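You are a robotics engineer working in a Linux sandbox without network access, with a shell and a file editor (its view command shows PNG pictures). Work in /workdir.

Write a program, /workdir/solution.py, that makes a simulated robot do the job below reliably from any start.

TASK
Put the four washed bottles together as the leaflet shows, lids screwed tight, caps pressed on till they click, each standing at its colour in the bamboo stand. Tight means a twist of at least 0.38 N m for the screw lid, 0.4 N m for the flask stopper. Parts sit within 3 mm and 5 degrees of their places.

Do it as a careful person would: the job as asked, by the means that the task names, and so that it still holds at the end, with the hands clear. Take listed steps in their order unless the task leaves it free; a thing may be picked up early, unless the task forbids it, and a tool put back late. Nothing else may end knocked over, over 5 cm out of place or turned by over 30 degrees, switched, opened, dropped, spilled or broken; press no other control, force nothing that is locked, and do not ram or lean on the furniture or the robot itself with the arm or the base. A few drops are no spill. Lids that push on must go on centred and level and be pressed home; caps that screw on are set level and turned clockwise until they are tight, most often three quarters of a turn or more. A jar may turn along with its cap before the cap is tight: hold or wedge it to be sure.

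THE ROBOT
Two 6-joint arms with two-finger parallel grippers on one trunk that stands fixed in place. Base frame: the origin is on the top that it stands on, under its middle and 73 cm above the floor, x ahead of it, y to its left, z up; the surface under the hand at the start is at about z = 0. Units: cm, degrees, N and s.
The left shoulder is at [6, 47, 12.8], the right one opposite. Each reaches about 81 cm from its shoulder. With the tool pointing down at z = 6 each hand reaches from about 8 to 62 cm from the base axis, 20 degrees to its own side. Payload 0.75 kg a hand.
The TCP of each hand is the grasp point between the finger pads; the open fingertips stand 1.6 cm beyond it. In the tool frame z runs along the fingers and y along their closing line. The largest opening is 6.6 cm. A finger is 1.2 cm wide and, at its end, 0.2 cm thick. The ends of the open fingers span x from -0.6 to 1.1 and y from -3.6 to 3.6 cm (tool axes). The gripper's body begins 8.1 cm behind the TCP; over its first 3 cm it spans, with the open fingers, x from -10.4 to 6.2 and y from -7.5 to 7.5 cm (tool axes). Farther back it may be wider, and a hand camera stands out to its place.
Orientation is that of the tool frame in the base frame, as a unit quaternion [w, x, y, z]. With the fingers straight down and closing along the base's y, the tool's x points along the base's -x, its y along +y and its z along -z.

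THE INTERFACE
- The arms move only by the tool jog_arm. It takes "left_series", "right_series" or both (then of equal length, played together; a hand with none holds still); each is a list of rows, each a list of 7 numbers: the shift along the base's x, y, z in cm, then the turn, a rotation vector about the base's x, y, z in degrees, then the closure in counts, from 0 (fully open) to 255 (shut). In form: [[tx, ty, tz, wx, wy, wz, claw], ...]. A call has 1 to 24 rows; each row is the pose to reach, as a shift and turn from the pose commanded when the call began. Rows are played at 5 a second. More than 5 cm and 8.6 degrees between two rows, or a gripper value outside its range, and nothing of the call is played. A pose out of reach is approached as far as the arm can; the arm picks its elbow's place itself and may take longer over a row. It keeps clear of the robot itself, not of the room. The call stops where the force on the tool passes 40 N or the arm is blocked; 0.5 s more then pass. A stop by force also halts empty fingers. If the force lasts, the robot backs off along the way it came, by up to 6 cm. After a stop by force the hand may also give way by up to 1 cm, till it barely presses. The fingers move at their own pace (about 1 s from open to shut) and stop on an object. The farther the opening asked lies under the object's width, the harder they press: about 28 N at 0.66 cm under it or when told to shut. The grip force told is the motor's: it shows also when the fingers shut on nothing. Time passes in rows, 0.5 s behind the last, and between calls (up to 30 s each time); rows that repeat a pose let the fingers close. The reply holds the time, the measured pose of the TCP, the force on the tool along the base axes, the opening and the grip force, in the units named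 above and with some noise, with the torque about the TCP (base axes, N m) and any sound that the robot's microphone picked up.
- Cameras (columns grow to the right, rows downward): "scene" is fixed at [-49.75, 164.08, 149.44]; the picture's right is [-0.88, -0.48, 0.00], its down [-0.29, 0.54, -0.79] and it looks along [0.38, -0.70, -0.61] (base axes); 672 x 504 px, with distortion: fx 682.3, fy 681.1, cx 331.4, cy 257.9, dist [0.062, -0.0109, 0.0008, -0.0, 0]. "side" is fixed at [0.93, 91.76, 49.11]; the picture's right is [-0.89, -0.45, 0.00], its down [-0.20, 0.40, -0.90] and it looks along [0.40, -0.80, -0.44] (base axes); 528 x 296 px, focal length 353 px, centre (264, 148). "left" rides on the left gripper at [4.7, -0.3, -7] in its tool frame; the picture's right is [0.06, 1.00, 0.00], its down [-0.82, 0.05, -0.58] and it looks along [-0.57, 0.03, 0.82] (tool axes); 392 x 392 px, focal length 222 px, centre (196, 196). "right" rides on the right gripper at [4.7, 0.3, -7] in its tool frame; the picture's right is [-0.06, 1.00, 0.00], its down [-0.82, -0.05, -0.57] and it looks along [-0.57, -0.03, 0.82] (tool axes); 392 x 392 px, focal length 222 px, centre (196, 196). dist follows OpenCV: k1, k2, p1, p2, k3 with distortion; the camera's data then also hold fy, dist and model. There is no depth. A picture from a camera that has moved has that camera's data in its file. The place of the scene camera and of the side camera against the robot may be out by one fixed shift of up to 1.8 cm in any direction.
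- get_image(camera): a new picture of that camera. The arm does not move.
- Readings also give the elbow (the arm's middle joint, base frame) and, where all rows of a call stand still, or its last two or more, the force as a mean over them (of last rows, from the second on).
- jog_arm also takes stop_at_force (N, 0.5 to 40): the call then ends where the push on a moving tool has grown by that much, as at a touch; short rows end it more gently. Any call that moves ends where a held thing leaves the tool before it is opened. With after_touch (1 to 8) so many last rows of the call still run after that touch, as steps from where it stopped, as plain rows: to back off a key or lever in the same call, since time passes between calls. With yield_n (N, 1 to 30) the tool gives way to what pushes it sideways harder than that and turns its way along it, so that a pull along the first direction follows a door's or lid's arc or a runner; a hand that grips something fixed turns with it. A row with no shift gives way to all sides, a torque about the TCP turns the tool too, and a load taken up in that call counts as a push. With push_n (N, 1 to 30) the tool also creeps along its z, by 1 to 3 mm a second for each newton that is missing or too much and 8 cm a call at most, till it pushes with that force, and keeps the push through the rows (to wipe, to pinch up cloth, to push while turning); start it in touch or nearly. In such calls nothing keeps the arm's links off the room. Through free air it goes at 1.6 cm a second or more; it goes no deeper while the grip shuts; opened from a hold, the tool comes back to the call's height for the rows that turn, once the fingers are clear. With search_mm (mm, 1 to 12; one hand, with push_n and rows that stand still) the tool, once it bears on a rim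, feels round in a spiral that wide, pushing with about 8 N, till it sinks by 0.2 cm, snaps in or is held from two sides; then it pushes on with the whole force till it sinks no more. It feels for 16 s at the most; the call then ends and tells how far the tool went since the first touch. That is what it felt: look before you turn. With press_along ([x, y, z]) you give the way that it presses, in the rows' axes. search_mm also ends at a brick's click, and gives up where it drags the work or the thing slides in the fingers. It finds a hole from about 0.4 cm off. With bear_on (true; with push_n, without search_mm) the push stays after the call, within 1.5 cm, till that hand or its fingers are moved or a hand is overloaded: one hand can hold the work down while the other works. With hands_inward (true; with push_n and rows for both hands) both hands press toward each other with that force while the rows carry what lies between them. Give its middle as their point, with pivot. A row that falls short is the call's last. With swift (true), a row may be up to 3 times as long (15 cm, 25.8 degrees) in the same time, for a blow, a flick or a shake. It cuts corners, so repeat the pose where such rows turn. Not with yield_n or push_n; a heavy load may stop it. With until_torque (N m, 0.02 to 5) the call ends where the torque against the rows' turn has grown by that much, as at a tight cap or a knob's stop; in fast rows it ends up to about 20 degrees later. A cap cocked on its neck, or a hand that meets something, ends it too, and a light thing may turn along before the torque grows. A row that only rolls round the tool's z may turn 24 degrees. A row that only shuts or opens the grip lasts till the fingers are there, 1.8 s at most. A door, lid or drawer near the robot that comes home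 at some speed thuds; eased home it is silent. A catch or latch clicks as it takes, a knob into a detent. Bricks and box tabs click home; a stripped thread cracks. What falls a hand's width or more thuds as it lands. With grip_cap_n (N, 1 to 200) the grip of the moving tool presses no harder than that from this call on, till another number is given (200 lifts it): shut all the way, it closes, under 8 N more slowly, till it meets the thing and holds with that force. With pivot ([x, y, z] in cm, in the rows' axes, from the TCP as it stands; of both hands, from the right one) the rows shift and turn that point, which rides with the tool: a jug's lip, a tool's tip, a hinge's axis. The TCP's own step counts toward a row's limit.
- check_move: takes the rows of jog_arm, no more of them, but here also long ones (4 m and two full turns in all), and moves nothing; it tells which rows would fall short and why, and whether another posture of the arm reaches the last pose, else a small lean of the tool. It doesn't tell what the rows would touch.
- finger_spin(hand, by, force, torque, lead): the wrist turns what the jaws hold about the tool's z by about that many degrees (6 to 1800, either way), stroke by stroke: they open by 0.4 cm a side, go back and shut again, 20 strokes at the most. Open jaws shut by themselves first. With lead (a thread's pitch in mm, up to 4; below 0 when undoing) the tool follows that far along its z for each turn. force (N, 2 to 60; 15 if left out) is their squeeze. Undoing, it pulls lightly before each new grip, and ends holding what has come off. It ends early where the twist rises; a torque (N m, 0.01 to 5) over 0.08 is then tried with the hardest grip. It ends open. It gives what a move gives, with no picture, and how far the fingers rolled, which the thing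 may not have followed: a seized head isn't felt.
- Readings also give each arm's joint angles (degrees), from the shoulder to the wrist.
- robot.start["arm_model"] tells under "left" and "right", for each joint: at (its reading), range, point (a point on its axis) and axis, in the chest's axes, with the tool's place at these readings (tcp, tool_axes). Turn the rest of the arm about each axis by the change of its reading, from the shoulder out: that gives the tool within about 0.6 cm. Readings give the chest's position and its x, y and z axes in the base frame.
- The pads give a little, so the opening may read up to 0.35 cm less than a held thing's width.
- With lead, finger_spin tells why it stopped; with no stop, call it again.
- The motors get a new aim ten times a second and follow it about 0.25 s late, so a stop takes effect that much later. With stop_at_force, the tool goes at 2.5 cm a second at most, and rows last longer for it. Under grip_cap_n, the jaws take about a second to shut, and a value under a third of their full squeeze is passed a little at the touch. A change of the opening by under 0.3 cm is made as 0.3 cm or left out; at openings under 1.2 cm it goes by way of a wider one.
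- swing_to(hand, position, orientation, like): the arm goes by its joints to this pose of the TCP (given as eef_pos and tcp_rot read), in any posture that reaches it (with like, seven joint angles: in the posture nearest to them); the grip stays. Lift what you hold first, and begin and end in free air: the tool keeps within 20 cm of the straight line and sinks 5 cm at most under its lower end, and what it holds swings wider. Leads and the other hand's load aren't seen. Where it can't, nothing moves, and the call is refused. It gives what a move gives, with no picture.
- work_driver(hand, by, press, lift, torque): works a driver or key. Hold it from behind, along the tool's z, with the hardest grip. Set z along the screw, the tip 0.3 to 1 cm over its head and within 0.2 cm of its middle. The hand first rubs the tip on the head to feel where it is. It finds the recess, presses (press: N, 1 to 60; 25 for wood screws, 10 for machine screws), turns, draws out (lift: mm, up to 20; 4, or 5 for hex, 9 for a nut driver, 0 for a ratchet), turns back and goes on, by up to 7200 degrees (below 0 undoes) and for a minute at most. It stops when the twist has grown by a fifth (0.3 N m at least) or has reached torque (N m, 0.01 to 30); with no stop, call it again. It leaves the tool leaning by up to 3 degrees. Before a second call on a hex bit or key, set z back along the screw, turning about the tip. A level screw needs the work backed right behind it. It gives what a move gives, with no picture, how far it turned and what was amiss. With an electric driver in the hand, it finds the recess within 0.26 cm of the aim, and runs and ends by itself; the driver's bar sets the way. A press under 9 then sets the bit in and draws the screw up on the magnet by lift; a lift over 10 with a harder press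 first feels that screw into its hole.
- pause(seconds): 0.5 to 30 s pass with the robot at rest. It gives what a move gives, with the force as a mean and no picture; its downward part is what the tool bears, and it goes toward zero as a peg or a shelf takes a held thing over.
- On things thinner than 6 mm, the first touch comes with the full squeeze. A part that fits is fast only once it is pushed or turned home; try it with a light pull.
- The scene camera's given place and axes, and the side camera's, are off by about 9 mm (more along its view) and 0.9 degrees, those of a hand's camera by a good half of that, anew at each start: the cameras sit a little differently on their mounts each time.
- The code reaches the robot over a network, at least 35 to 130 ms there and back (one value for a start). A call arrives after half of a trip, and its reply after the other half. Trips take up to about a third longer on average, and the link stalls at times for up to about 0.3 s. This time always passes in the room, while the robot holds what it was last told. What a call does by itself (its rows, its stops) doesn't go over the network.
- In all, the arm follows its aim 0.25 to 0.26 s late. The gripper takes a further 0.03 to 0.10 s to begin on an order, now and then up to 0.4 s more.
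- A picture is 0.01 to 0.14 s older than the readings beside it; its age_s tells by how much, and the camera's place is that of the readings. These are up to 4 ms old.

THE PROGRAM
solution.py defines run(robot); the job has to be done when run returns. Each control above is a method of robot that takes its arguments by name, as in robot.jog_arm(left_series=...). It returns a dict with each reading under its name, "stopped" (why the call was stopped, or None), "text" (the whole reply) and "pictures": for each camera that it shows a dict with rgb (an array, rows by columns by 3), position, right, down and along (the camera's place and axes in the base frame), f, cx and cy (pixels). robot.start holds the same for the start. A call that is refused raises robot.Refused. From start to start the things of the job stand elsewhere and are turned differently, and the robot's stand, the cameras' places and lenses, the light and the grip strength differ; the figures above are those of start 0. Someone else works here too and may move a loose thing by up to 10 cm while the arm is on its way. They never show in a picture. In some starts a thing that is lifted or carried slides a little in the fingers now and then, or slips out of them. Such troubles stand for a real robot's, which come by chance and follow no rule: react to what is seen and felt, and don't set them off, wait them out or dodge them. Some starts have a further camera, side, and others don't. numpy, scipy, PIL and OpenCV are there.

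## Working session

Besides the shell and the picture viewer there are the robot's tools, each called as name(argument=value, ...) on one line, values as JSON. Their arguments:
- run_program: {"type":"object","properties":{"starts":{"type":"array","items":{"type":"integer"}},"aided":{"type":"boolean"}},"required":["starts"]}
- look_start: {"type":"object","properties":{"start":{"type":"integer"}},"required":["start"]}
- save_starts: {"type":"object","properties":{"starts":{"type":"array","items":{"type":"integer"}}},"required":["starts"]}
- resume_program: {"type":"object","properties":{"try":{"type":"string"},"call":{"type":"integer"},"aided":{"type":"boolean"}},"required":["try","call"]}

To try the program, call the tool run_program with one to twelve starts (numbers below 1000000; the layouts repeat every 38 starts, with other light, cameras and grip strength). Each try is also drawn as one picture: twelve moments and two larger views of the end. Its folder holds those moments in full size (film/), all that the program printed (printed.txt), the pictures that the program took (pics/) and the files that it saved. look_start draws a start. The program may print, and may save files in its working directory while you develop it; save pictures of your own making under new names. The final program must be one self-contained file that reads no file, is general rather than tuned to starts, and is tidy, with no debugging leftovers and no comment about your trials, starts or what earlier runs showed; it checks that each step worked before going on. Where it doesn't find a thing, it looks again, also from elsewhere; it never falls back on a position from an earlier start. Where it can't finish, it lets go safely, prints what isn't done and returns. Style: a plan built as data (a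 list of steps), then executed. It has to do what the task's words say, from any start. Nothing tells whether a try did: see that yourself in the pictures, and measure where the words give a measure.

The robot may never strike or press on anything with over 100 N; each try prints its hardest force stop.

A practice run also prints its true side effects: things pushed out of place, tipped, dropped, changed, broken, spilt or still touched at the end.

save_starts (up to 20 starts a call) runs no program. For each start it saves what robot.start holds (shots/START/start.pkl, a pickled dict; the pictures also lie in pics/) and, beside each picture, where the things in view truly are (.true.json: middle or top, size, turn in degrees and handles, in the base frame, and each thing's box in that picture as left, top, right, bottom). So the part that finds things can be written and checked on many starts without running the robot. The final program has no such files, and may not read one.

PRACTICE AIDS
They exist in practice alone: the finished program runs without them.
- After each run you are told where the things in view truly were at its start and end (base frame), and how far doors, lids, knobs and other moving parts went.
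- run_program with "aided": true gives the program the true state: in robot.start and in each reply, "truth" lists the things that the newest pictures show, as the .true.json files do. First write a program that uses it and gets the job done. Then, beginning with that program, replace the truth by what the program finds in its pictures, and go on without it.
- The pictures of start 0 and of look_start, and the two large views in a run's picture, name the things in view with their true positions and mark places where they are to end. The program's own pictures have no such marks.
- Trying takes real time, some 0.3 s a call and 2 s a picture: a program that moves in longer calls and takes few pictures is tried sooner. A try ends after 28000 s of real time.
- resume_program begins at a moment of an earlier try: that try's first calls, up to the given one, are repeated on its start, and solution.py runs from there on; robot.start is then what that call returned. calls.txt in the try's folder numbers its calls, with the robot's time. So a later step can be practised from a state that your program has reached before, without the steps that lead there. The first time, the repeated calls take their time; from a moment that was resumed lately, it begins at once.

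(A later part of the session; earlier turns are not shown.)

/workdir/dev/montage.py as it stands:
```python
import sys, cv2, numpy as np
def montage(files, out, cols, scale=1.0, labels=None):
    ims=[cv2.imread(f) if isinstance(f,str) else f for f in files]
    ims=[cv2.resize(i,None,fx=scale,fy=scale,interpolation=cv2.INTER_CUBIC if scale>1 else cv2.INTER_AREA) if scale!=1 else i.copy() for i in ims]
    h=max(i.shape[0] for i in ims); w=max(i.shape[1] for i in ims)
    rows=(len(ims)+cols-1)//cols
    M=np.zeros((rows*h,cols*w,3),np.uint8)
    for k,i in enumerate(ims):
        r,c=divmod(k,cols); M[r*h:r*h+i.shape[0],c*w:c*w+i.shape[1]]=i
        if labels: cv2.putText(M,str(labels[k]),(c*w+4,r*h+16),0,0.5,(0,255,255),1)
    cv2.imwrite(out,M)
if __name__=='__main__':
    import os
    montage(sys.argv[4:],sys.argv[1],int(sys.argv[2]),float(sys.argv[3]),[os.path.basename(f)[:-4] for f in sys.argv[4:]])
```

```bash
cd /workdir; cat > dev/base.py <<'E'
import time, pickle, os
import numpy as np
from scipy.spatial.transform import Rotation as Rot

def quat2R(q): return Rot.from_quat([q[1],q[2],q[3],q[0]]).as_matrix()
def R2quat(R):
    q=Rot.from_matrix(R).as_quat(); return [q[3],q[0],q[1],q[2]]
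def rv(v): return Rot.from_rotvec(np.asarray(v,float),degrees=True).as_matrix()
def R2rv(R): return Rot.from_matrix(R).as_rotvec(degrees=True)
DOWN=np.diag([-1.,1,-1])
def toolR(yaw,tilt=0,roll=0):
    """fingers point down, then lean outward (towards heading yaw) by tilt"""
    return rv([0,0,yaw])@rv([0,-tilt,0])@DOWN@rv([0,0,roll])
class X:
    def __init__(s,robot):
        s.r=robot; s.last=robot.start; s.claw={'left':0,'right':0}; s.log=[]; s.n=0
    def pose(s,h): return np.array(s.last[h+'_eef_pos']),quat2R(s.last[h+'_tcp_rot'])
    def call(s,name,tag='',**k):
        t=time.time(); r=getattr(s.r,name)(**k); s.n+=1
        if 'left_eef_pos' in r: s.last=r
        s.log.append((name,tag,k,r,time.time()-t)); return r
    def move(s,h,p,R=None,claw=None,step=4.0,hold=1,**k):
        p0,R0=s.pose(h); d=np.array(p,float)-p0; w=R2rv(R@R0.T) if R is not None else np.zeros(3)
        if claw is not None: s.claw[h]=claw
        n=int(max(1,np.ceil(np.linalg.norm(d)/step),np.ceil(np.linalg.norm(w)/8)))
        if n+hold>24:
            s.move(h,p0+d/2,rv(w/2)@R0,step=step,hold=0,**k); return s.move(h,p,R,step=step,hold=hold,**k)
        rows=[[*(d*min(1,(i+1)/n)),*(w*min(1,(i+1)/n)),s.claw[h]] for i in range(n+hold)]
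        return s.call('jog_arm',**{h+'_series':[[float(a) for a in r] for r in rows]},**k)
    def img(s,c,tag=''): return s.call('get_image',tag,camera=c)
    def save(s,f='log.pkl'): pickle.dump(s.log,open(f,'wb'))
E
cat > /tmp/e.py <<'E'
def run(robot):
    x=X(robot)
    print(os.getcwd(), os.path.exists('/workdir/dev/base.py'), os.cpu_count())
    print(robot.start.keys())
    r=x.move('left',[33,10,30],toolR(0,0)); print(r['text'], r.keys(), list(r.get('pictures',{})))
    r=x.img('left'); print(r['text'], r.keys())
    for p,R in [([38,12,26],toolR(-10,40)),([40,5,20],toolR(-10,35)),([28,20,22],toolR(0,0)),([28,20,10],toolR(0,0)),([26,12,8],toolR(0,0)),([22,18,8],toolR(0,0)),([33,30,25],toolR(0,0)),([33,33,10],toolR(0,0))]:
        r=x.move('left',p,R); p1,R1=x.pose('left')
        print(p,np.round(p1-p,2),np.round(R2rv(R1@R.T),2),r['stopped'],r['left_contact_force'],r['t'],round(x.log[-1][-1],2))
        r=x.move('left',p,R); p1,R1=x.pose('left')
        print('   ',np.round(p1-p,2),np.round(R2rv(R1@R.T),2),r['stopped'],r['left_contact_force'],r['t'],round(x.log[-1][-1],2))
        r=x.img('left'); print('img',r.get('t'),round(x.log[-1][-1],2))
    x.img('scene')
    x.save()
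E
cat dev/base.py /tmp/e.py > solution.py
```

```text
(no output)
```

run_program(starts=[2], aided=true)

```text
start 2: the program ran to its end; ended at 25 s after 27 calls; force stops 0; side effects: none; picture: runs/004_start2/film.png
truly, at the start (base frame, cm): bamboo bottle stand middle [37.2, 3.9, 1.7], turned -94.0 degrees; infuser bottle middle [67.8, 33.7, 8.0], turned -96.0 degrees; fruit basket middle [59.9, -28.4, 4.9], turned 108.0 degrees; pip sieve middle [25.5, 11.2, 1.3], turned 95.0 degrees; mixer bottle middle [42.1, -36.3, 7.5], turned -22.0 degrees; wire mixing ball middle [20.8, 18.7, 1.8], turned 79.0 degrees; strainer middle [29.5, -34.8, 1.3], turned 176.0 degrees; tea flask middle [20.1, 38.6, 8.3], turned -157.0 degrees; tea basket middle [47.2, 29.3, 3.6], turned -90.0 degrees; filter bottle middle [40.5, -24.2, 8.5], turned -94.0 degrees; filter holder middle [57.4, 33.9, 4.1], turned 173.0 degrees; carbon filter middle [48.2, -16.1, 2.6], turned 34.0 degrees; screw lid middle [31.5, -22.2, 2.3], turned 77.0 degrees; spout cap middle [27.8, 22.3, 1.0], turned -107.0 degrees; screw lid middle [32.8, 33.2, 2.2], turned -87.0 degrees; spout cap middle [20.6, 2.1, 1.0], turned 46.0 degrees
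truly, at the end (base frame, cm): bamboo bottle stand middle [37.2, 3.9, 1.7], turned -94.0 degrees; infuser bottle middle [67.8, 33.7, 8.0], turned -96.0 degrees; fruit basket middle [59.9, -28.4, 4.9], turned 108.0 degrees; pip sieve middle [25.5, 11.2, 1.3], turned 95.0 degrees; mixer bottle middle [42.1, -36.3, 7.5], turned -22.0 degrees; wire mixing ball middle [25.9, 17.4, 1.8], turned 86.0 degrees; strainer middle [29.5, -34.8, 1.3], turned 176.0 degrees; tea flask middle [20.1, 38.6, 8.3], turned -157.0 degrees; tea basket middle [47.2, 29.3, 3.6], turned -90.0 degrees; filter bottle middle [40.5, -24.2, 8.5], turned -94.0 degrees; filter holder middle [57.4, 33.9, 4.1], turned 173.0 degrees; carbon filter middle [48.2, -16.1, 2.6], turned 34.0 degrees; screw lid middle [31.5, -22.2, 2.3], turned 77.0 degrees; spout cap middle [27.8, 22.3, 1.0], turned -107.0 degrees; screw lid middle [32.8, 33.2, 2.2], turned -87.0 degrees; spout cap middle [20.6, 2.1, 1.0], turned 46.0 degrees
left_gripper_width: 6.6
left_finger_force: 0.0
left_joint angles: [54.0, 26.3, 0.0, 37.5, -0.2, 115.9, 53.7]
left_elbow: [16.9, 31.92, 37.11]
right_eef_pos: [32.27, -26.67, 29.27]
right_tcp_rot: [-0.004, -0.001, 1.0, -0.004]
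right_contact_force: [0.9, 0.6, 1.5]
right_torque: [-0.07, 0.07, -0.02]
right_gripper_width: 6.6
right_finger_force: 0.2
right_joint angles: [37.7, -3.6, 0.0, 81.8, 0.0, 102.4, 37.6]
right_elbow: [9.21, -44.52, 43.09]
left joints allow a turn about the tool's z of: [220.0, -120.0]
chest position: [-0.02, -0.02, 12.79]
chest axes: [[1.0, 0.0, 0.0], [0.0, 1.0, 0.0], [0.0, 0.0, 1.0]] dict_keys(['stopped', 'text', 't', 'left_eef_pos', 'left_tcp_rot', 'left_contact_force', 'left_torque', 'left_gripper_width', 'left_finger_force', 'left_joint angles', 'left_elbow', 'right_eef_pos', 'right_tcp_rot', 'right_contact_force', 'right_torque', 'right_gripper_width', 'right_finger_force', 'right_joint angles', 'right_elbow', "left joints allow a turn about the tool's z of", 'chest position', 'chest axes', 'truth', 'pictures']) []
taken dict_keys(['stopped', 'text', 'taken', 'truth', 'pictures'])
[38, 12, 26] [ 0.35 -0.19 -1.2 ] [1.07 1.58 0.08] None [4.2, -6.0, 1.8] 3.7 1.23
    [0.01 0.07 0.13] [ 0.08 -0.3  -0.34] None [5.1, -5.5, 2.2] 4.8 0.63
img None 0.35
[40, 5, 20] [-0.54  0.47  0.8 ] [-0.96 -1.17  0.11] None [-3.2, 6.5, -2.6] 6.4 0.76
    [-0.14 -0.12 -0.01] [-0.17  0.33 -0.05] None [-4.2, 5.4, -2.4] 7.5 0.73
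img None 0.33
[28, 20, 22] [ 0.62 -0.61 -0.38] [0.69 0.23 0.23] None [3.3, -5.2, 1.3] 9.5 0.92
    [-0.04  0.16  0.08] [0.34 0.23 0.23] None [3.9, -5.5, 2.1] 10.5 0.52
img None 0.33
[28, 20, 10] [-0.53  0.59  1.1 ] [-1.26 -1.15  0.11] None [0.7, -1.2, 1.7] 12.4 0.82
    [-0.13  0.18 -0.39] [ 0.46  0.34 -0.34] None [-2.0, 4.2, -1.4] 13.4 0.69
img None 0.28
[26, 12, 8] [ 0.47 -0.04  0.04] [-0.23  0.11  0.  ] None [-2.9, 4.9, -1.1] 15.0 0.82
    [ 0.   -0.28  0.07] [0.   0.23 0.  ] None [-2.0, 3.3, -0.7] 16.0 0.52
img None 0.31
[22, 18, 8] [-0.08  0.   -0.53] [1.15 0.34 0.11] None [3.2, -4.3, -0.2] 17.4 0.63
    [-0.04 -0.05 -0.04] [ 0.   -0.23  0.11] None [2.4, -5.2, 0.0] 18.5 0.69
img None 0.28
[33, 30, 25] [-0.33 -0.02 -0.22] [-0.8   0.23  0.11] None [-1.3, 0.4, -3.6] 20.7 1.0
    [-0.05  0.07  0.61] [-0.57 -0.57  0.11] None [-4.1, 3.1, -3.6] 21.7 0.51
img None 0.31
[33, 33, 10] [ 0.15 -0.13  0.58] [-0.34 -0.34 -0.46] None [0.7, -0.6, 3.0] 23.5 0.82
    [ 0.09 -0.02 -0.06] [ 0.    0.11 -0.23] None [0.9, -1.0, 2.0] 24.6 0.7
img None 0.28
```

```bash
cd /workdir; ls -R runs/004_start2 | head -60; head -12 runs/004_start2/printed.txt; head -8 runs/004_start2/calls.txt | cut -c1-300; python3 dev/montage.py view/a.png 4 1.25 runs/004_start2/pics/*left.png
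```

```text
runs/004_start2:
calls.txt
film
film.png
log.pkl
pics
printed.txt
solution.py

runs/004_start2/film:
00_0s.png
01_6s.png
02_6s.png
03_12s.png
04_12s.png
05_17s.png
06_17s.png
07_24s.png
08_24s.png
09_25s.png
10_25s.png
11_25s.png

runs/004_start2/pics:
000_left.json
000_left.png
000_right.json
000_right.png
000_scene.json
000_scene.png
000_side.json
000_side.png
002_left.json
002_left.png
005_left.json
005_left.png
009_left.json
009_left.png
012_left.json
012_left.png
016_left.json
016_left.png
019_left.json
019_left.png
023_left.json
023_left.png
026_left.json
026_left.png
030_left.json
030_left.png
031_scene.json
031_scene.png
/workdir/runs/004_start2 True 2
dict_keys(['stopped', 'text', 't', 'left_eef_pos', 'left_tcp_rot', 'left_contact_force', 'left_torque', 'left_gripper_width', 'left_finger_force', 'left_joint angles', 'left_elbow', 'right_eef_pos', 'right_tcp_rot', 'right_contact_force', 'right_torque', 'right_gripper_width', 'right_finger_force', 'right_joint angles', 'right_elbow', 'chest position', 'chest axes', 'truth', 'pictures', 'arm_model'])
t: 1.2
left_eef_pos: [32.86, 10.08, 30.37]
left_tcp_rot: [0.004, 0.002, 1.0, -0.002]
left_contact_force: [-5.5, 8.5, -6.7]
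left_torque: [-0.16, -0.06, 0.02]
left_gripper_width: 6.6
left_finger_force: 0.0
left_joint angles: [54.0, 26.3, 0.0, 37.5, -0.2, 115.9, 53.7]
left_elbow: [16.9, 31.92, 37.11]
right_eef_pos: [32.27, -26.67, 29.27]
1 1.2 s jog_arm
2 1.5 s get_image
3 3.7 s jog_arm
4 4.8 s jog_arm
5 5.0 s get_image
6 6.4 s jog_arm
7 7.5 s jog_arm
8 7.6 s get_image
```

View /workdir/view/a.png

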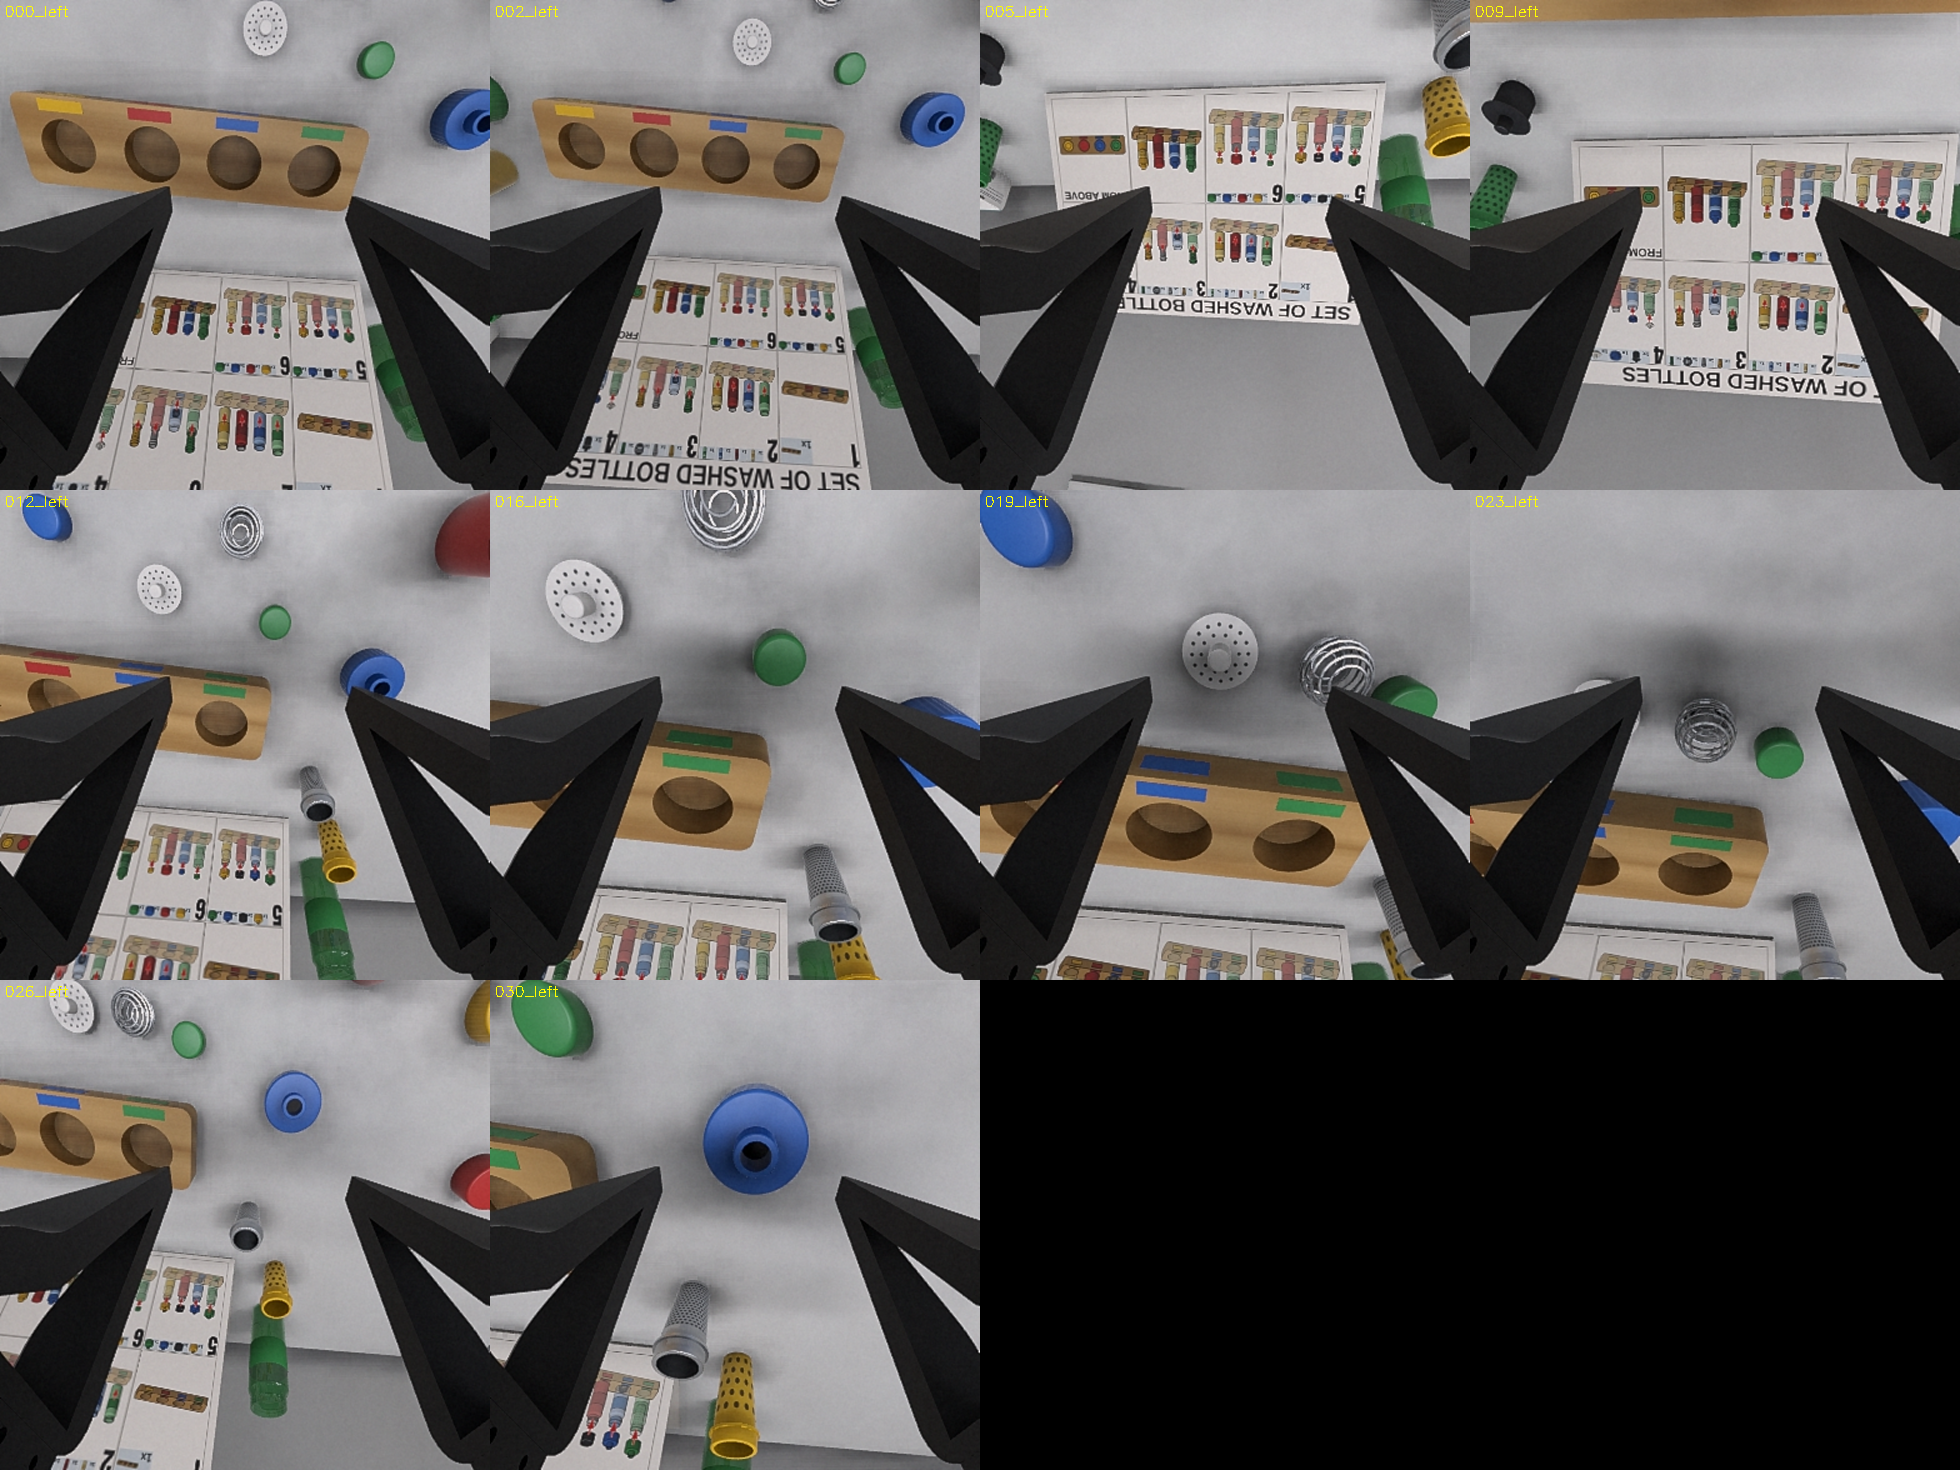

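```bash
cd /workdir; cat >> dev/base.py <<'E'

SGN={'left':-1,'right':1}
SH={'left':np.array([6,47,12.8]),'right':np.array([6,-47,12.8])}
L1=np.hypot(30,6); A1=np.degrees(np.arctan2(6,30)); L2=30.0; L3=19.97
def Rz(a):
    c,s=np.cos(np.radians(a)),np.sin(np.radians(a)); return np.array([[c,-s,0],[s,c,0],[0,0,1]])
def Ry(a):
    c,s=np.cos(np.radians(a)),np.sin(np.radians(a)); return np.array([[c,0,s],[0,1,0],[-s,0,c]])
def fk(h,q):
    s=SGN[h]; q1,q2,_,q4,q5,q6,q7=q
    R=Rz(s*q1); e=SH[h]+R@Ry(q2+A1)[:,2]*L1
    R=R@Ry(q2+q4); w=e+R[:,2]*L2
    R=R@Rz(s*q5)@Ry(q6)@Rz(s*q7)
    return w+R[:,2]*L3,R,e,w
LIM=np.array([[-175,175],[-104,70],[0,0],[2,178],[-175,175],[-105,126],[-175,175.]])
def ik(h,p,R,flip=False):
    s=SGN[h]; w=np.array(p)-R[:,2]*L3-SH[h]; r=np.hypot(w[0],w[1]); d=np.hypot(r,w[2])
    if d>L1+L2-0.05: return None
    psi=np.degrees(np.arctan2(w[1],w[0]))
    b=np.degrees(np.arccos(np.clip((d*d-L1*L1-L2*L2)/(2*L1*L2),-1,1)))
    a=np.degrees(np.arctan2(r,w[2])-np.arctan2(L2*np.sin(np.radians(b)),L1+L2*np.cos(np.radians(b))))
    M=(Rz(psi)@Ry(a+b)).T@R
    q6=np.degrees(np.arccos(np.clip(M[2,2],-1,1))); sg=-1 if flip else 1
    q5=np.degrees(np.arctan2(sg*M[1,2],sg*M[0,2])); q7=np.degrees(np.arctan2(sg*M[2,1],-sg*M[2,0]))
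    return np.array([s*psi,a-A1,0,b+A1,s*q5,sg*q6,s*q7])
def ok(q,m=2): return q is not None and all(LIM[i,0]+m<=q[i]<=LIM[i,1]-m for i in (0,1,3,4,5,6))
def heading(h,p): return np.degrees(np.arctan2(p[1]-SH[h][1],p[0]-SH[h][0]))
CAM=np.array([4.7,0,-7.]); CAMZ=np.array([-0.57,0,0.82])
def lookpose(target,yaw,tilt,dist,up=10):
    """TCP pose so that the hand camera sees target 'up' degrees above its picture's middle"""
    R=toolR(yaw,tilt); d=R@Ry(up)@CAMZ
    return np.array(target)-d*dist-R@CAM,R
E
python3 - <<'E'
import sys; sys.path.insert(0,'/workdir/dev')
from base import *
np.set_printoptions(precision=2,suppress=True,linewidth=150)
L=pickle.load(open('/workdir/runs/004_start2/log.pkl','rb'))
for n,t,k,r,dt in L[:14]:
    if n=='jog_arm':
        for h in ('left',):
            p,R,e,w=fk(h,r[h+'_joint angles']); R1=quat2R(r[h+'_tcp_rot'])
            print(p-r[h+'_eef_pos'],R2rv(R@R1.T),ik(h,r[h+'_eef_pos'],R1)-r[h+'_joint angles'])
h='right';p,R,e,w=fk(h,r[h+'_joint angles']); R1=quat2R(r[h+'_tcp_rot']);print(p-r[h+'_eef_pos'],R2rv(R@R1.T),ik(h,r[h+'_eef_pos'],R1)-r[h+'_joint angles'])
print(L[1][3]['taken'], L[1][3]['truth'][:2] if isinstance(L[1][3]['truth'],list) else L[1][3]['truth'].keys())
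print({k:v for k,v in L[1][3]['pictures']['left'].items() if k!='rgb'})
print(L[0][3]['truth'][:2])
# camera in tool frame
for i in (1,4,7,10,13):
    c=L[i][3]['pictures']['left']; r=L[i-1][3]; R=quat2R(r['left_tcp_rot'])
    print(R.T@(c['position']-r['left_eef_pos']),R.T@c['right'],R.T@c['down'],R.T@c['along'])
for s in range(6):
    r=pickle.load(open(f'/workdir/shots/{s}/start.pkl','rb'))
    for h in ('left','right'):
        c=r['pictures'][h];R=quat2R(r[h+'_tcp_rot'])
        print(s,h,R.T@(c['position']-r[h+'_eef_pos']),R.T@c['right'],R.T@c['down'],R.T@c['along'])
for tilt in (0,10,20,30,45,60,90):
    print(tilt,[max(r for r in np.arange(20,85,.5) if r==20 or ok(ik('left',[6+r,47,z],toolR(0,tilt)))) for z in (1,4,8,12,16,18,20,22,26,28,30,34)])
E
```

```text
[ 0.05 -0.01 -0.06] [0.09 0.14 0.02] [ 0.07 -0.24  0.    0.28 -0.06 -0.2   0.02]
[ 0.01 -0.02 -0.05] [ 0.04  0.01 -0.1 ] [ 0.02 -0.05  0.   -0.03 -0.02  0.09  0.08]
[-0.01 -0.01 -0.05] [ 0.08  0.09 -0.02] [ 0.   -0.07  0.    0.04 -0.08 -0.05  0.08]
[ 0.02 -0.03 -0.02] [ 0.06  0.07 -0.06] [ 0.03 -0.11  0.    0.17 -0.1  -0.08  0.17]
[-0.01 -0.06 -0.  ] [ 0.    0.08 -0.13] [-0.   -0.07  0.    0.13 -0.13 -0.02  0.18]
[ 0.05 -0.02  0.06] [ 0.04 -0.02 -0.14] [ 0.02 -0.09  0.    0.22  0.04 -0.15  0.15]
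[ 0.05 -0.05  0.01] [-0.03  0.02 -0.03] [ 0.03 -0.11  0.    0.15 -0.04 -0.02  0.06]
[ 0.02 -0.04 -0.01] [-0.06  0.07 -0.12] [ 0.05 -0.09  0.    0.09 -0.11  0.    0.21]
[ 0.02 -0.02  0.01] [0.01 0.04 0.04] [ 0.02 -0.05  0.    0.08 -0.03 -0.05 -0.01]Traceback (most recent call last):
  File "<stdin>", line 10, in <module>
KeyError: 'right_joint angles'
```

```bash
cd /workdir; python3 - <<'E'
import sys; sys.path.insert(0,'/workdir/dev')
from base import *
np.set_printoptions(precision=3,suppress=True,linewidth=150)
L=pickle.load(open('/workdir/runs/004_start2/log.pkl','rb'))
r=L[0][3]
h='right';p,R,e,w=fk(h,r[h+'_joint angles']); R1=quat2R(r[h+'_tcp_rot']);print(p-r[h+'_eef_pos'],R2rv(R@R1.T),ik(h,r[h+'_eef_pos'],R1)-r[h+'_joint angles'])
print(L[1][3]['taken'], L[1][3]['truth'][:2] if isinstance(L[1][3]['truth'],list) else L[1][3]['truth'].keys())
print(L[0][3]['truth'][:1], len(L[0][3]['truth']))
# camera in tool frame
for i in (1,4,7,10,13):
    c=L[i][3]['pictures']['left']; r=L[i-1][3]; R=quat2R(r['left_tcp_rot'])
    print(R.T@(c['position']-r['left_eef_pos']),R.T@c['right'],R.T@c['down'],R.T@c['along'])
for s in range(4):
    r=pickle.load(open(f'/workdir/shots/{s}/start.pkl','rb'))
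    for h in ('left','right'):
        c=r['pictures'][h];R=quat2R(r[h+'_tcp_rot'])
        print(s,h,R.T@(c['position']-r[h+'_eef_pos']),R.T@c['right'],R.T@c['down'],R.T@c['along'])
for tilt in (0,10,20,30,45,60,90):
    print(tilt,[float(max(r for r in np.arange(20,85,.5) if r==20 or ok(ik('left',[6+r,47,z],toolR(0,tilt))))) for z in (1,4,8,12,16,18,20,22,26,28,30,34)])
E
python3 - <<'E'
import sys; sys.path.insert(0,'/workdir/dev')
from montage import *
r=[(s,h) for s in (0,1,3,5,7,12,20,30) for h in ('left','right')]
montage([f'/workdir/shots/{s}/pics/000_{h}.png' for s,h in r],f'/workdir/view/a.png',4,1.0,r)
E
```

```text
[0.047 0.01  0.014] [ 0.092  0.017 -0.015] [ 0.085 -0.061  0.     0.096 -0.084  0.008  0.053]
 [{'name': 'bamboo bottle stand', 'centre': [37.2, 3.9, 1.7], 'size': [37.0, 9.4, 3.4], 'yaw': -94.0, 'tilt': 0, 'foot_top_z': [0.0, 3.4]}, {'name': 'infuser bottle', 'centre': [67.8, 33.7, 8.0], 'size': [5.6, 5.6, 16.0], 'yaw': -96.0, 'tilt': 0, 'foot_top_z': [0.0, 16.0]}]
[{'name': 'bamboo bottle stand', 'centre': [37.2, 3.9, 1.7], 'size': [37.0, 9.4, 3.4], 'yaw': -94.0, 'tilt': 0, 'foot_top_z': [0.0, 3.4]}] 16
[ 4.693 -0.267 -7.027] [ 0.061  0.998 -0.001] [-0.817  0.05  -0.575] [-0.574  0.036  0.818]
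[ 4.717 -0.243 -7.052] [ 0.063  0.998 -0.001] [-0.815  0.051 -0.577] [-0.576  0.037  0.817]
[ 4.68  -0.259 -7.06 ] [0.061 0.998 0.   ] [-0.817  0.05  -0.575] [-0.574  0.035  0.818]
[ 4.719 -0.259 -7.063] [0.06  0.998 0.001] [-0.816  0.05  -0.576] [-0.575  0.034  0.818]
[ 4.731 -0.252 -7.064] [0.062 0.998 0.001] [-0.816  0.051 -0.576] [-0.575  0.035  0.817]
0 left [ 4.736 -0.249 -7.055] [ 0.06   0.998 -0.001] [-0.816  0.048 -0.576] [-0.575  0.035  0.818]
0 right [ 4.737  0.343 -7.014] [-0.061  0.998 -0.   ] [-0.818 -0.05  -0.573] [-0.572 -0.035  0.82 ]
1 left [ 4.736 -0.299 -7.016] [ 0.061  0.998 -0.001] [-0.816  0.049 -0.576] [-0.574  0.035  0.818]
1 right [ 4.776  0.257 -6.994] [-0.059  0.998  0.002] [-0.816 -0.047 -0.576] [-0.574 -0.036  0.818]
2 left [ 4.732 -0.259 -7.075] [ 0.06   0.998 -0.002] [-0.817  0.048 -0.575] [-0.574  0.036  0.818]
2 right [ 4.725  0.334 -6.965] [-0.06   0.998 -0.002] [-0.815 -0.05  -0.577] [-0.576 -0.033  0.817]
3 left [ 4.716 -0.299 -7.066] [0.061 0.998 0.001] [-0.817  0.051 -0.574] [-0.573  0.034  0.819]
3 right [ 4.661  0.289 -6.985] [-0.06   0.998  0.001] [-0.817 -0.049 -0.574] [-0.573 -0.036  0.819]
0 [59.5, 59.5, 58.5, 57.0, 55.5, 55.0, 54.0, 53.0, 50.5, 49.0, 47.5, 43.0]
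10 [63.0, 63.0, 62.0, 60.5, 59.5, 58.5, 57.5, 56.5, 54.0, 52.5, 51.0, 48.0]
20 [66.5, 66.5, 65.5, 64.5, 63.0, 62.0, 61.5, 60.5, 58.0, 56.5, 55.5, 52.0]
30 [70.0, 69.5, 69.0, 68.0, 66.5, 66.0, 65.0, 64.0, 62.0, 61.0, 59.5, 56.5]
45 [73.5, 74.0, 73.5, 73.0, 72.0, 71.0, 70.5, 69.5, 68.0, 67.0, 65.5, 63.0]
60 [76.0, 77.0, 77.0, 77.0, 76.0, 75.5, 75.0, 74.5, 73.0, 72.0, 71.0, 69.0]
90 [20.0, 20.0, 20.0, 20.0, 20.0, 20.0, 20.0, 79.5, 79.0, 78.5, 78.0, 76.5]
```

View /workdir/view/a.png

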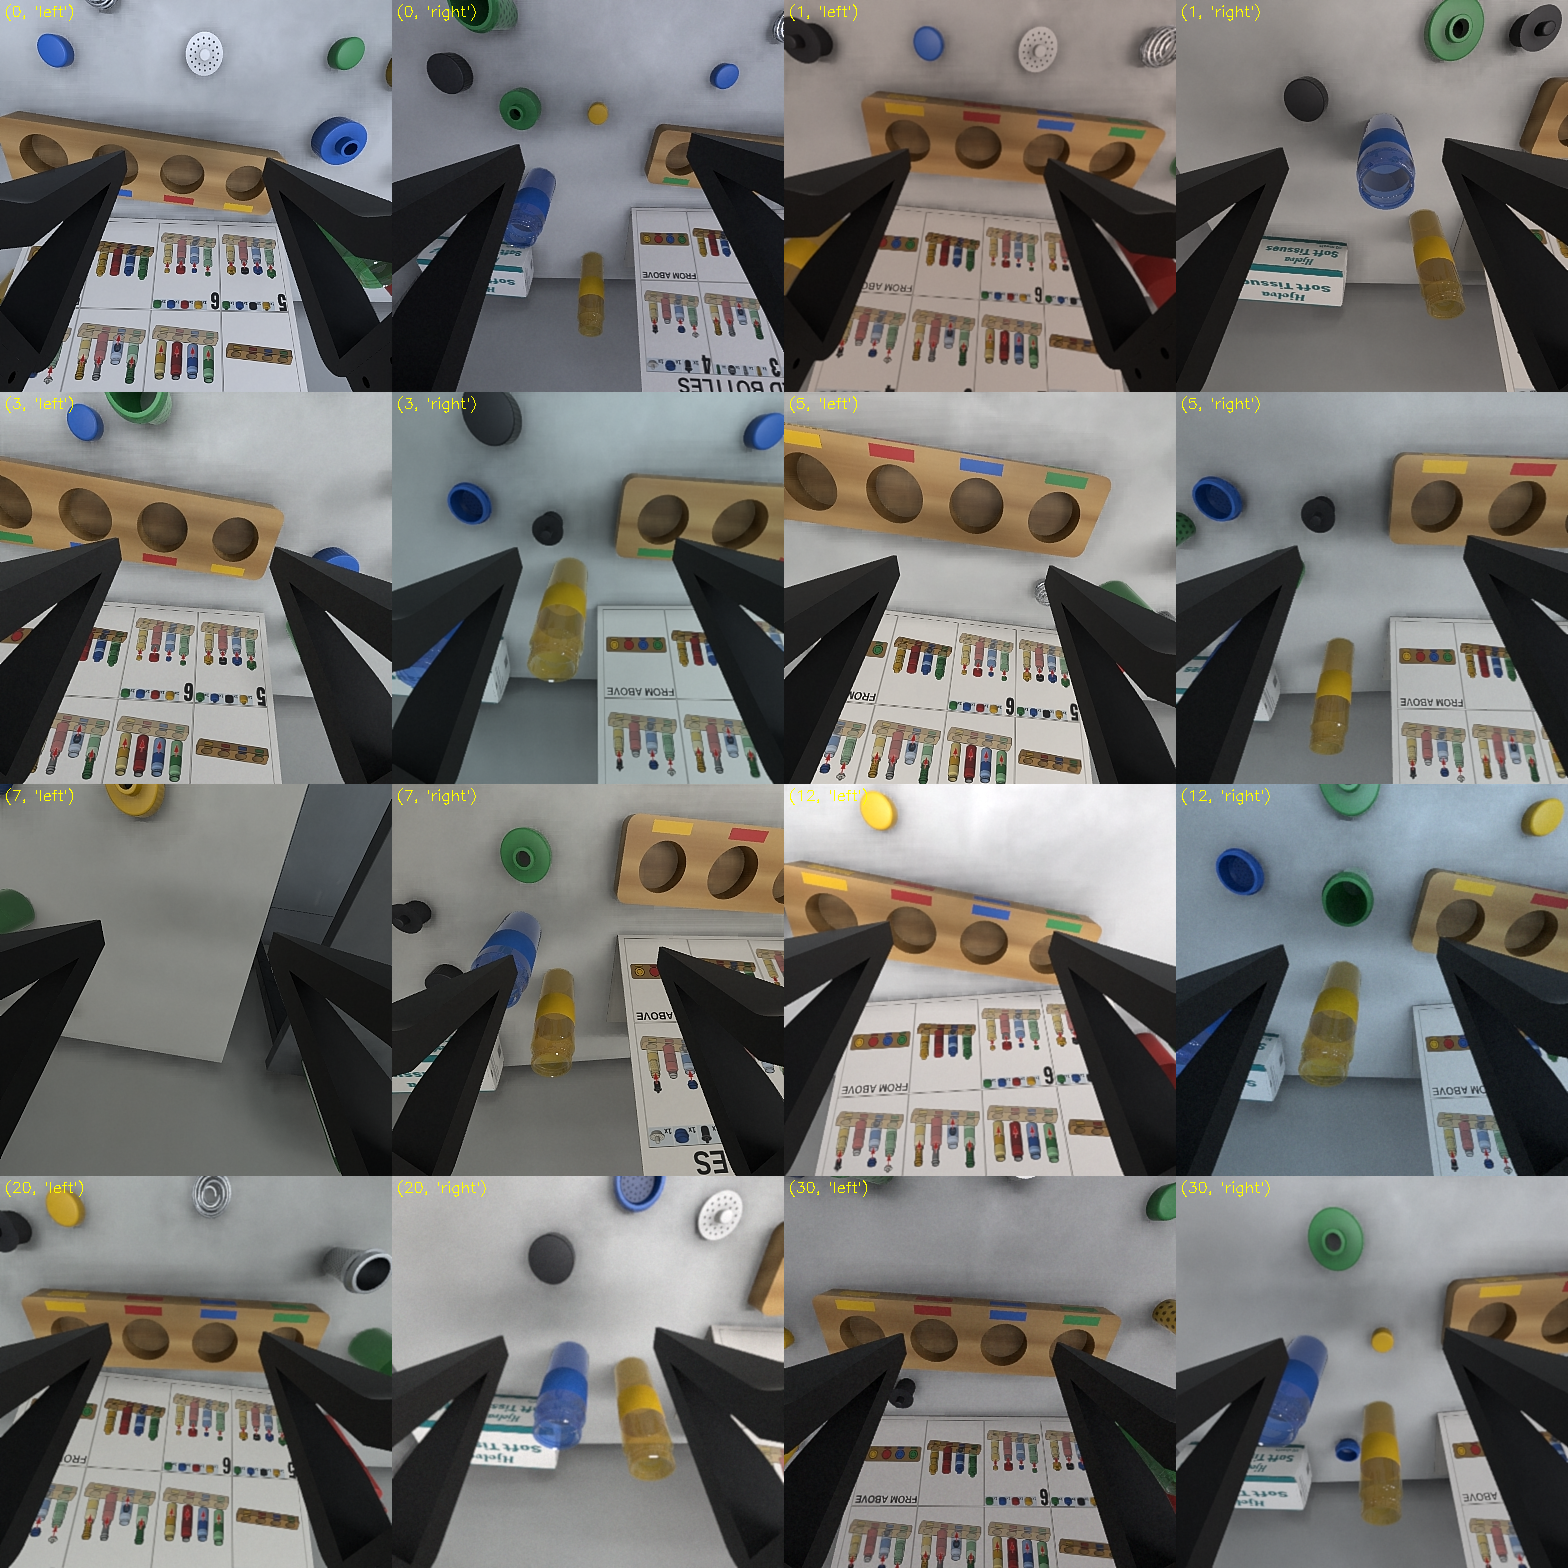

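```bash
cd /workdir; cat > /tmp/e.py <<'E'
def run(robot):
    x=X(robot); rng=np.random.default_rng(int(abs(robot.start['left_eef_pos'][0])*100))
    def go(h,p,R):
        x.move(h,p,R); r=x.move(h,p,R,hold=2)
        if r['stopped']: print('stop',r['stopped'])
    for h,o in (('left','right'),('right','left')):
        s=-SGN[h]
        p,R=x.pose(o); x.move(o,[p[0],p[1],max(p[2],27)]); x.move(o,[30,-s*50,30],toolR(0,0))
        p,R=x.pose(h); x.move(h,[p[0],p[1],max(p[2],27)])
        n=0
        while n<26:
            p=np.array([rng.uniform(18,42),s*rng.uniform(-5,40),rng.uniform(22,30)])
            hd=heading(h,p)
            R=toolR(hd+rng.uniform(-25,25),rng.uniform(-5,35),0); R=R@rv([0,0,rng.uniform(-70,70) if n%4 else rng.uniform(-160,160)])
            q=ik(h,p,R)
            if not ok(q,8) or q[3]<22 or np.hypot(*(p[:2]-SH[h][:2]))<25: continue
            q0=np.array(x.last[h+'_joint angles'])
            for a in (1/3,2/3):
                pm,Rm,_,_=fk(h,q0+(q-q0)*a); pm[2]=max(pm[2],22); x.move(h,pm,Rm,hold=0)
            go(h,p,R); x.img(h,'cal'); n+=1
            if n%4==1 and n>1:
                for d in ([1,0,0],[-1,0,0],[0,1,0],[0,-1,0],[0,0,1]):
                    if n in (5,13): x.move(h,p+2*np.array(d),R); go(h,p,R); x.img(h,'hyst')
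        q=ik(h,[30,s*45,30],toolR(0,0)); q0=np.array(x.last[h+'_joint angles'])
        for a in (1/3,2/3,1):
            pm,Rm,_,_=fk(h,q0+(q-q0)*a); pm[2]=max(pm[2],22); x.move(h,pm,Rm,hold=0)
    go('right',[30,-12,24],toolR(0,0))
    p,R=lookpose([30,-12,31],-70,55,34,5); go('left',p,R); x.img('left','grip')
    for yaw in (20,65,110):
        go('right',[30,-12,24],toolR(yaw,0)); x.img('left','grip')
    x.move('right',[30,-12,24],toolR(110,0),claw=255,hold=6); x.img('left','grip'); x.img('right','shut')
    for c in (200,150,100,50,0):
        r=x.move('right',[30,-12,24],toolR(110,0),claw=c,hold=5); print(c,r['right_gripper_width']); x.img('right','open')
    x.save()
E
cat dev/base.py /tmp/e.py > solution.py
```

```text
(no output)
```

run_program(starts=[2,12], aided=true)

```text
start 2: the program ran to its end; ended at 411 s after 379 calls; force stops 0; side effects: none; picture: runs/005_start2/film.png
truly, at the start (base frame, cm): bamboo bottle stand middle [37.2, 3.9, 1.7], turned -94.0 degrees; infuser bottle middle [67.8, 33.7, 8.0], turned -96.0 degrees; fruit basket middle [59.9, -28.4, 4.9], turned 108.0 degrees; pip sieve middle [25.5, 11.2, 1.3], turned 95.0 degrees; mixer bottle middle [42.1, -36.3, 7.5], turned -22.0 degrees; wire mixing ball middle [20.8, 18.7, 1.8], turned 79.0 degrees; strainer middle [29.5, -34.8, 1.3], turned 176.0 degrees; tea flask middle [20.1, 38.6, 8.3], turned -157.0 degrees; tea basket middle [47.2, 29.3, 3.6], turned -90.0 degrees; filter bottle middle [40.5, -24.2, 8.5], turned -94.0 degrees; filter holder middle [57.4, 33.9, 4.1], turned 173.0 degrees; carbon filter middle [48.2, -16.1, 2.6], turned 34.0 degrees; screw lid middle [31.5, -22.2, 2.3], turned 77.0 degrees; spout cap middle [27.8, 22.3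, 1.0], turned -107.0 degrees; screw lid middle [32.8, 33.2, 2.2], turned -87.0 degrees; spout cap middle [20.6, 2.1, 1.0], turned 46.0 degrees
truly, at the end (base frame, cm): bamboo bottle stand middle [37.2, 3.9, 1.7], turned -94.0 degrees; infuser bottle middle [67.8, 33.7, 8.0], turned -96.0 degrees; fruit basket middle [59.9, -28.4, 4.9], turned 108.0 degrees; pip sieve middle [25.5, 11.2, 1.3], turned 95.0 degrees; mixer bottle middle [42.1, -36.3, 7.5], turned -22.0 degrees; wire mixing ball middle [20.8, 18.7, 1.8], turned 79.0 degrees; strainer middle [29.5, -34.8, 1.3], turned 176.0 degrees; tea flask middle [20.1, 38.6, 8.3], turned -157.0 degrees; tea basket middle [47.2, 29.3, 3.6], turned -90.0 degrees; filter bottle middle [40.5, -24.2, 8.5], turned -94.0 degrees; filter holder middle [57.4, 33.9, 4.1], turned 173.0 degrees; carbon filter middle [48.2, -16.1, 2.6], turned 34.0 degrees; screw lid middle [31.5, -22.2, 2.3], turned 77.0 degrees; spout cap middle [27.8, 22.3, 1.0], turned -107.0 degrees; screw lid middle [32.8, 33.2, 2.2], turned -87.0 degrees; spout cap middle [20.6, 2.1, 1.0], turned 46.0 degrees
200 1.4
150 2.7
100 4.0
50 5.3
0 6.6

start 12: the program ran to its end; ended at 405 s after 379 calls; force stops 0; side effects: none; picture: runs/005_start12/film.png
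truly, at the start (base frame, cm): bamboo bottle stand middle [42.1, 3.0, 1.7], turned -98.0 degrees; infuser bottle middle [54.8, 38.4, 8.0], turned 9.0 degrees; fruit basket middle [36.8, -23.1, 4.9], turned 99.0 degrees; pip sieve middle [23.8, 5.7, 1.3], turned 73.0 degrees; mixer bottle middle [53.4, -42.6, 7.5], turned 6.0 degrees; wire mixing ball middle [30.1, 42.7, 1.8], turned 37.0 degrees; strainer middle [35.9, -36.0, 1.3], turned -93.0 degrees; tea flask middle [64.3, 39.7, 8.3], turned 56.0 degrees; tea basket middle [11.5, 32.1, 3.6], turned -66.0 degrees; filter bottle middle [50.5, -25.1, 8.5], turned 43.0 degrees; filter holder middle [14.2, 13.1, 4.1], turned -116.0 degrees; carbon filter middle [16.7, -36.0, 2.6], turned -98.0 degrees; screw lid middle [27.6, -23.2, 2.3], turned -68.0 degrees; spout cap middle [21.2, 14.5, 1.0], turned -116.0 degrees; screw lid middle [40.1, 43.7, 2.2], turned 150.0 degrees; spout cap middle [22.1, -3.8, 1.0], turned 95.0 degrees
truly, at the end (base frame, cm): bamboo bottle stand middle [42.1, 3.0, 1.7], turned -98.0 degrees; infuser bottle middle [54.8, 38.4, 8.0], turned 9.0 degrees; fruit basket middle [36.8, -23.1, 4.9], turned 99.0 degrees; pip sieve middle [23.8, 5.7, 1.3], turned 73.0 degrees; mixer bottle middle [53.4, -42.6, 7.5], turned 6.0 degrees; wire mixing ball middle [30.1, 42.7, 1.8], turned 37.0 degrees; strainer middle [35.9, -36.0, 1.3], turned -93.0 degrees; tea flask middle [64.3, 39.7, 8.3], turned 56.0 degrees; tea basket middle [11.5, 32.1, 3.6], turned -66.0 degrees; filter bottle middle [50.5, -25.1, 8.5], turned 43.0 degrees; filter holder middle [14.2, 13.1, 4.1], turned -116.0 degrees; carbon filter middle [16.7, -36.0, 2.6], turned -98.0 degrees; screw lid middle [27.6, -23.2, 2.3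], turned -68.0 degrees; spout cap middle [21.2, 14.5, 1.0], turned -116.0 degrees; screw lid middle [40.1, 43.7, 2.2], turned 150.0 degrees; spout cap middle [22.1, -3.8, 1.0], turned 95.0 degrees
200 1.41
150 2.7
100 4.0
50 5.3
0 6.59
```

```bash
cd /workdir; python3 - <<'E'
import sys; sys.path.insert(0,'/workdir/dev')
from base import *; from montage import *
L=pickle.load(open('/workdir/runs/005_start2/log.pkl','rb'))
ims=[list(r['pictures'].values())[0]['rgb'][...,::-1] for n,t,k,r,dt in L if t in('grip','shut','open')]
ims=[(255*(i/255.)**0.55).astype(np.uint8) for i in ims]
montage(ims[:8],'/workdir/view/a.png',4,1.25)
print(sum(a[-1] for a in L))
E
```

```text
225.79034423828125
```

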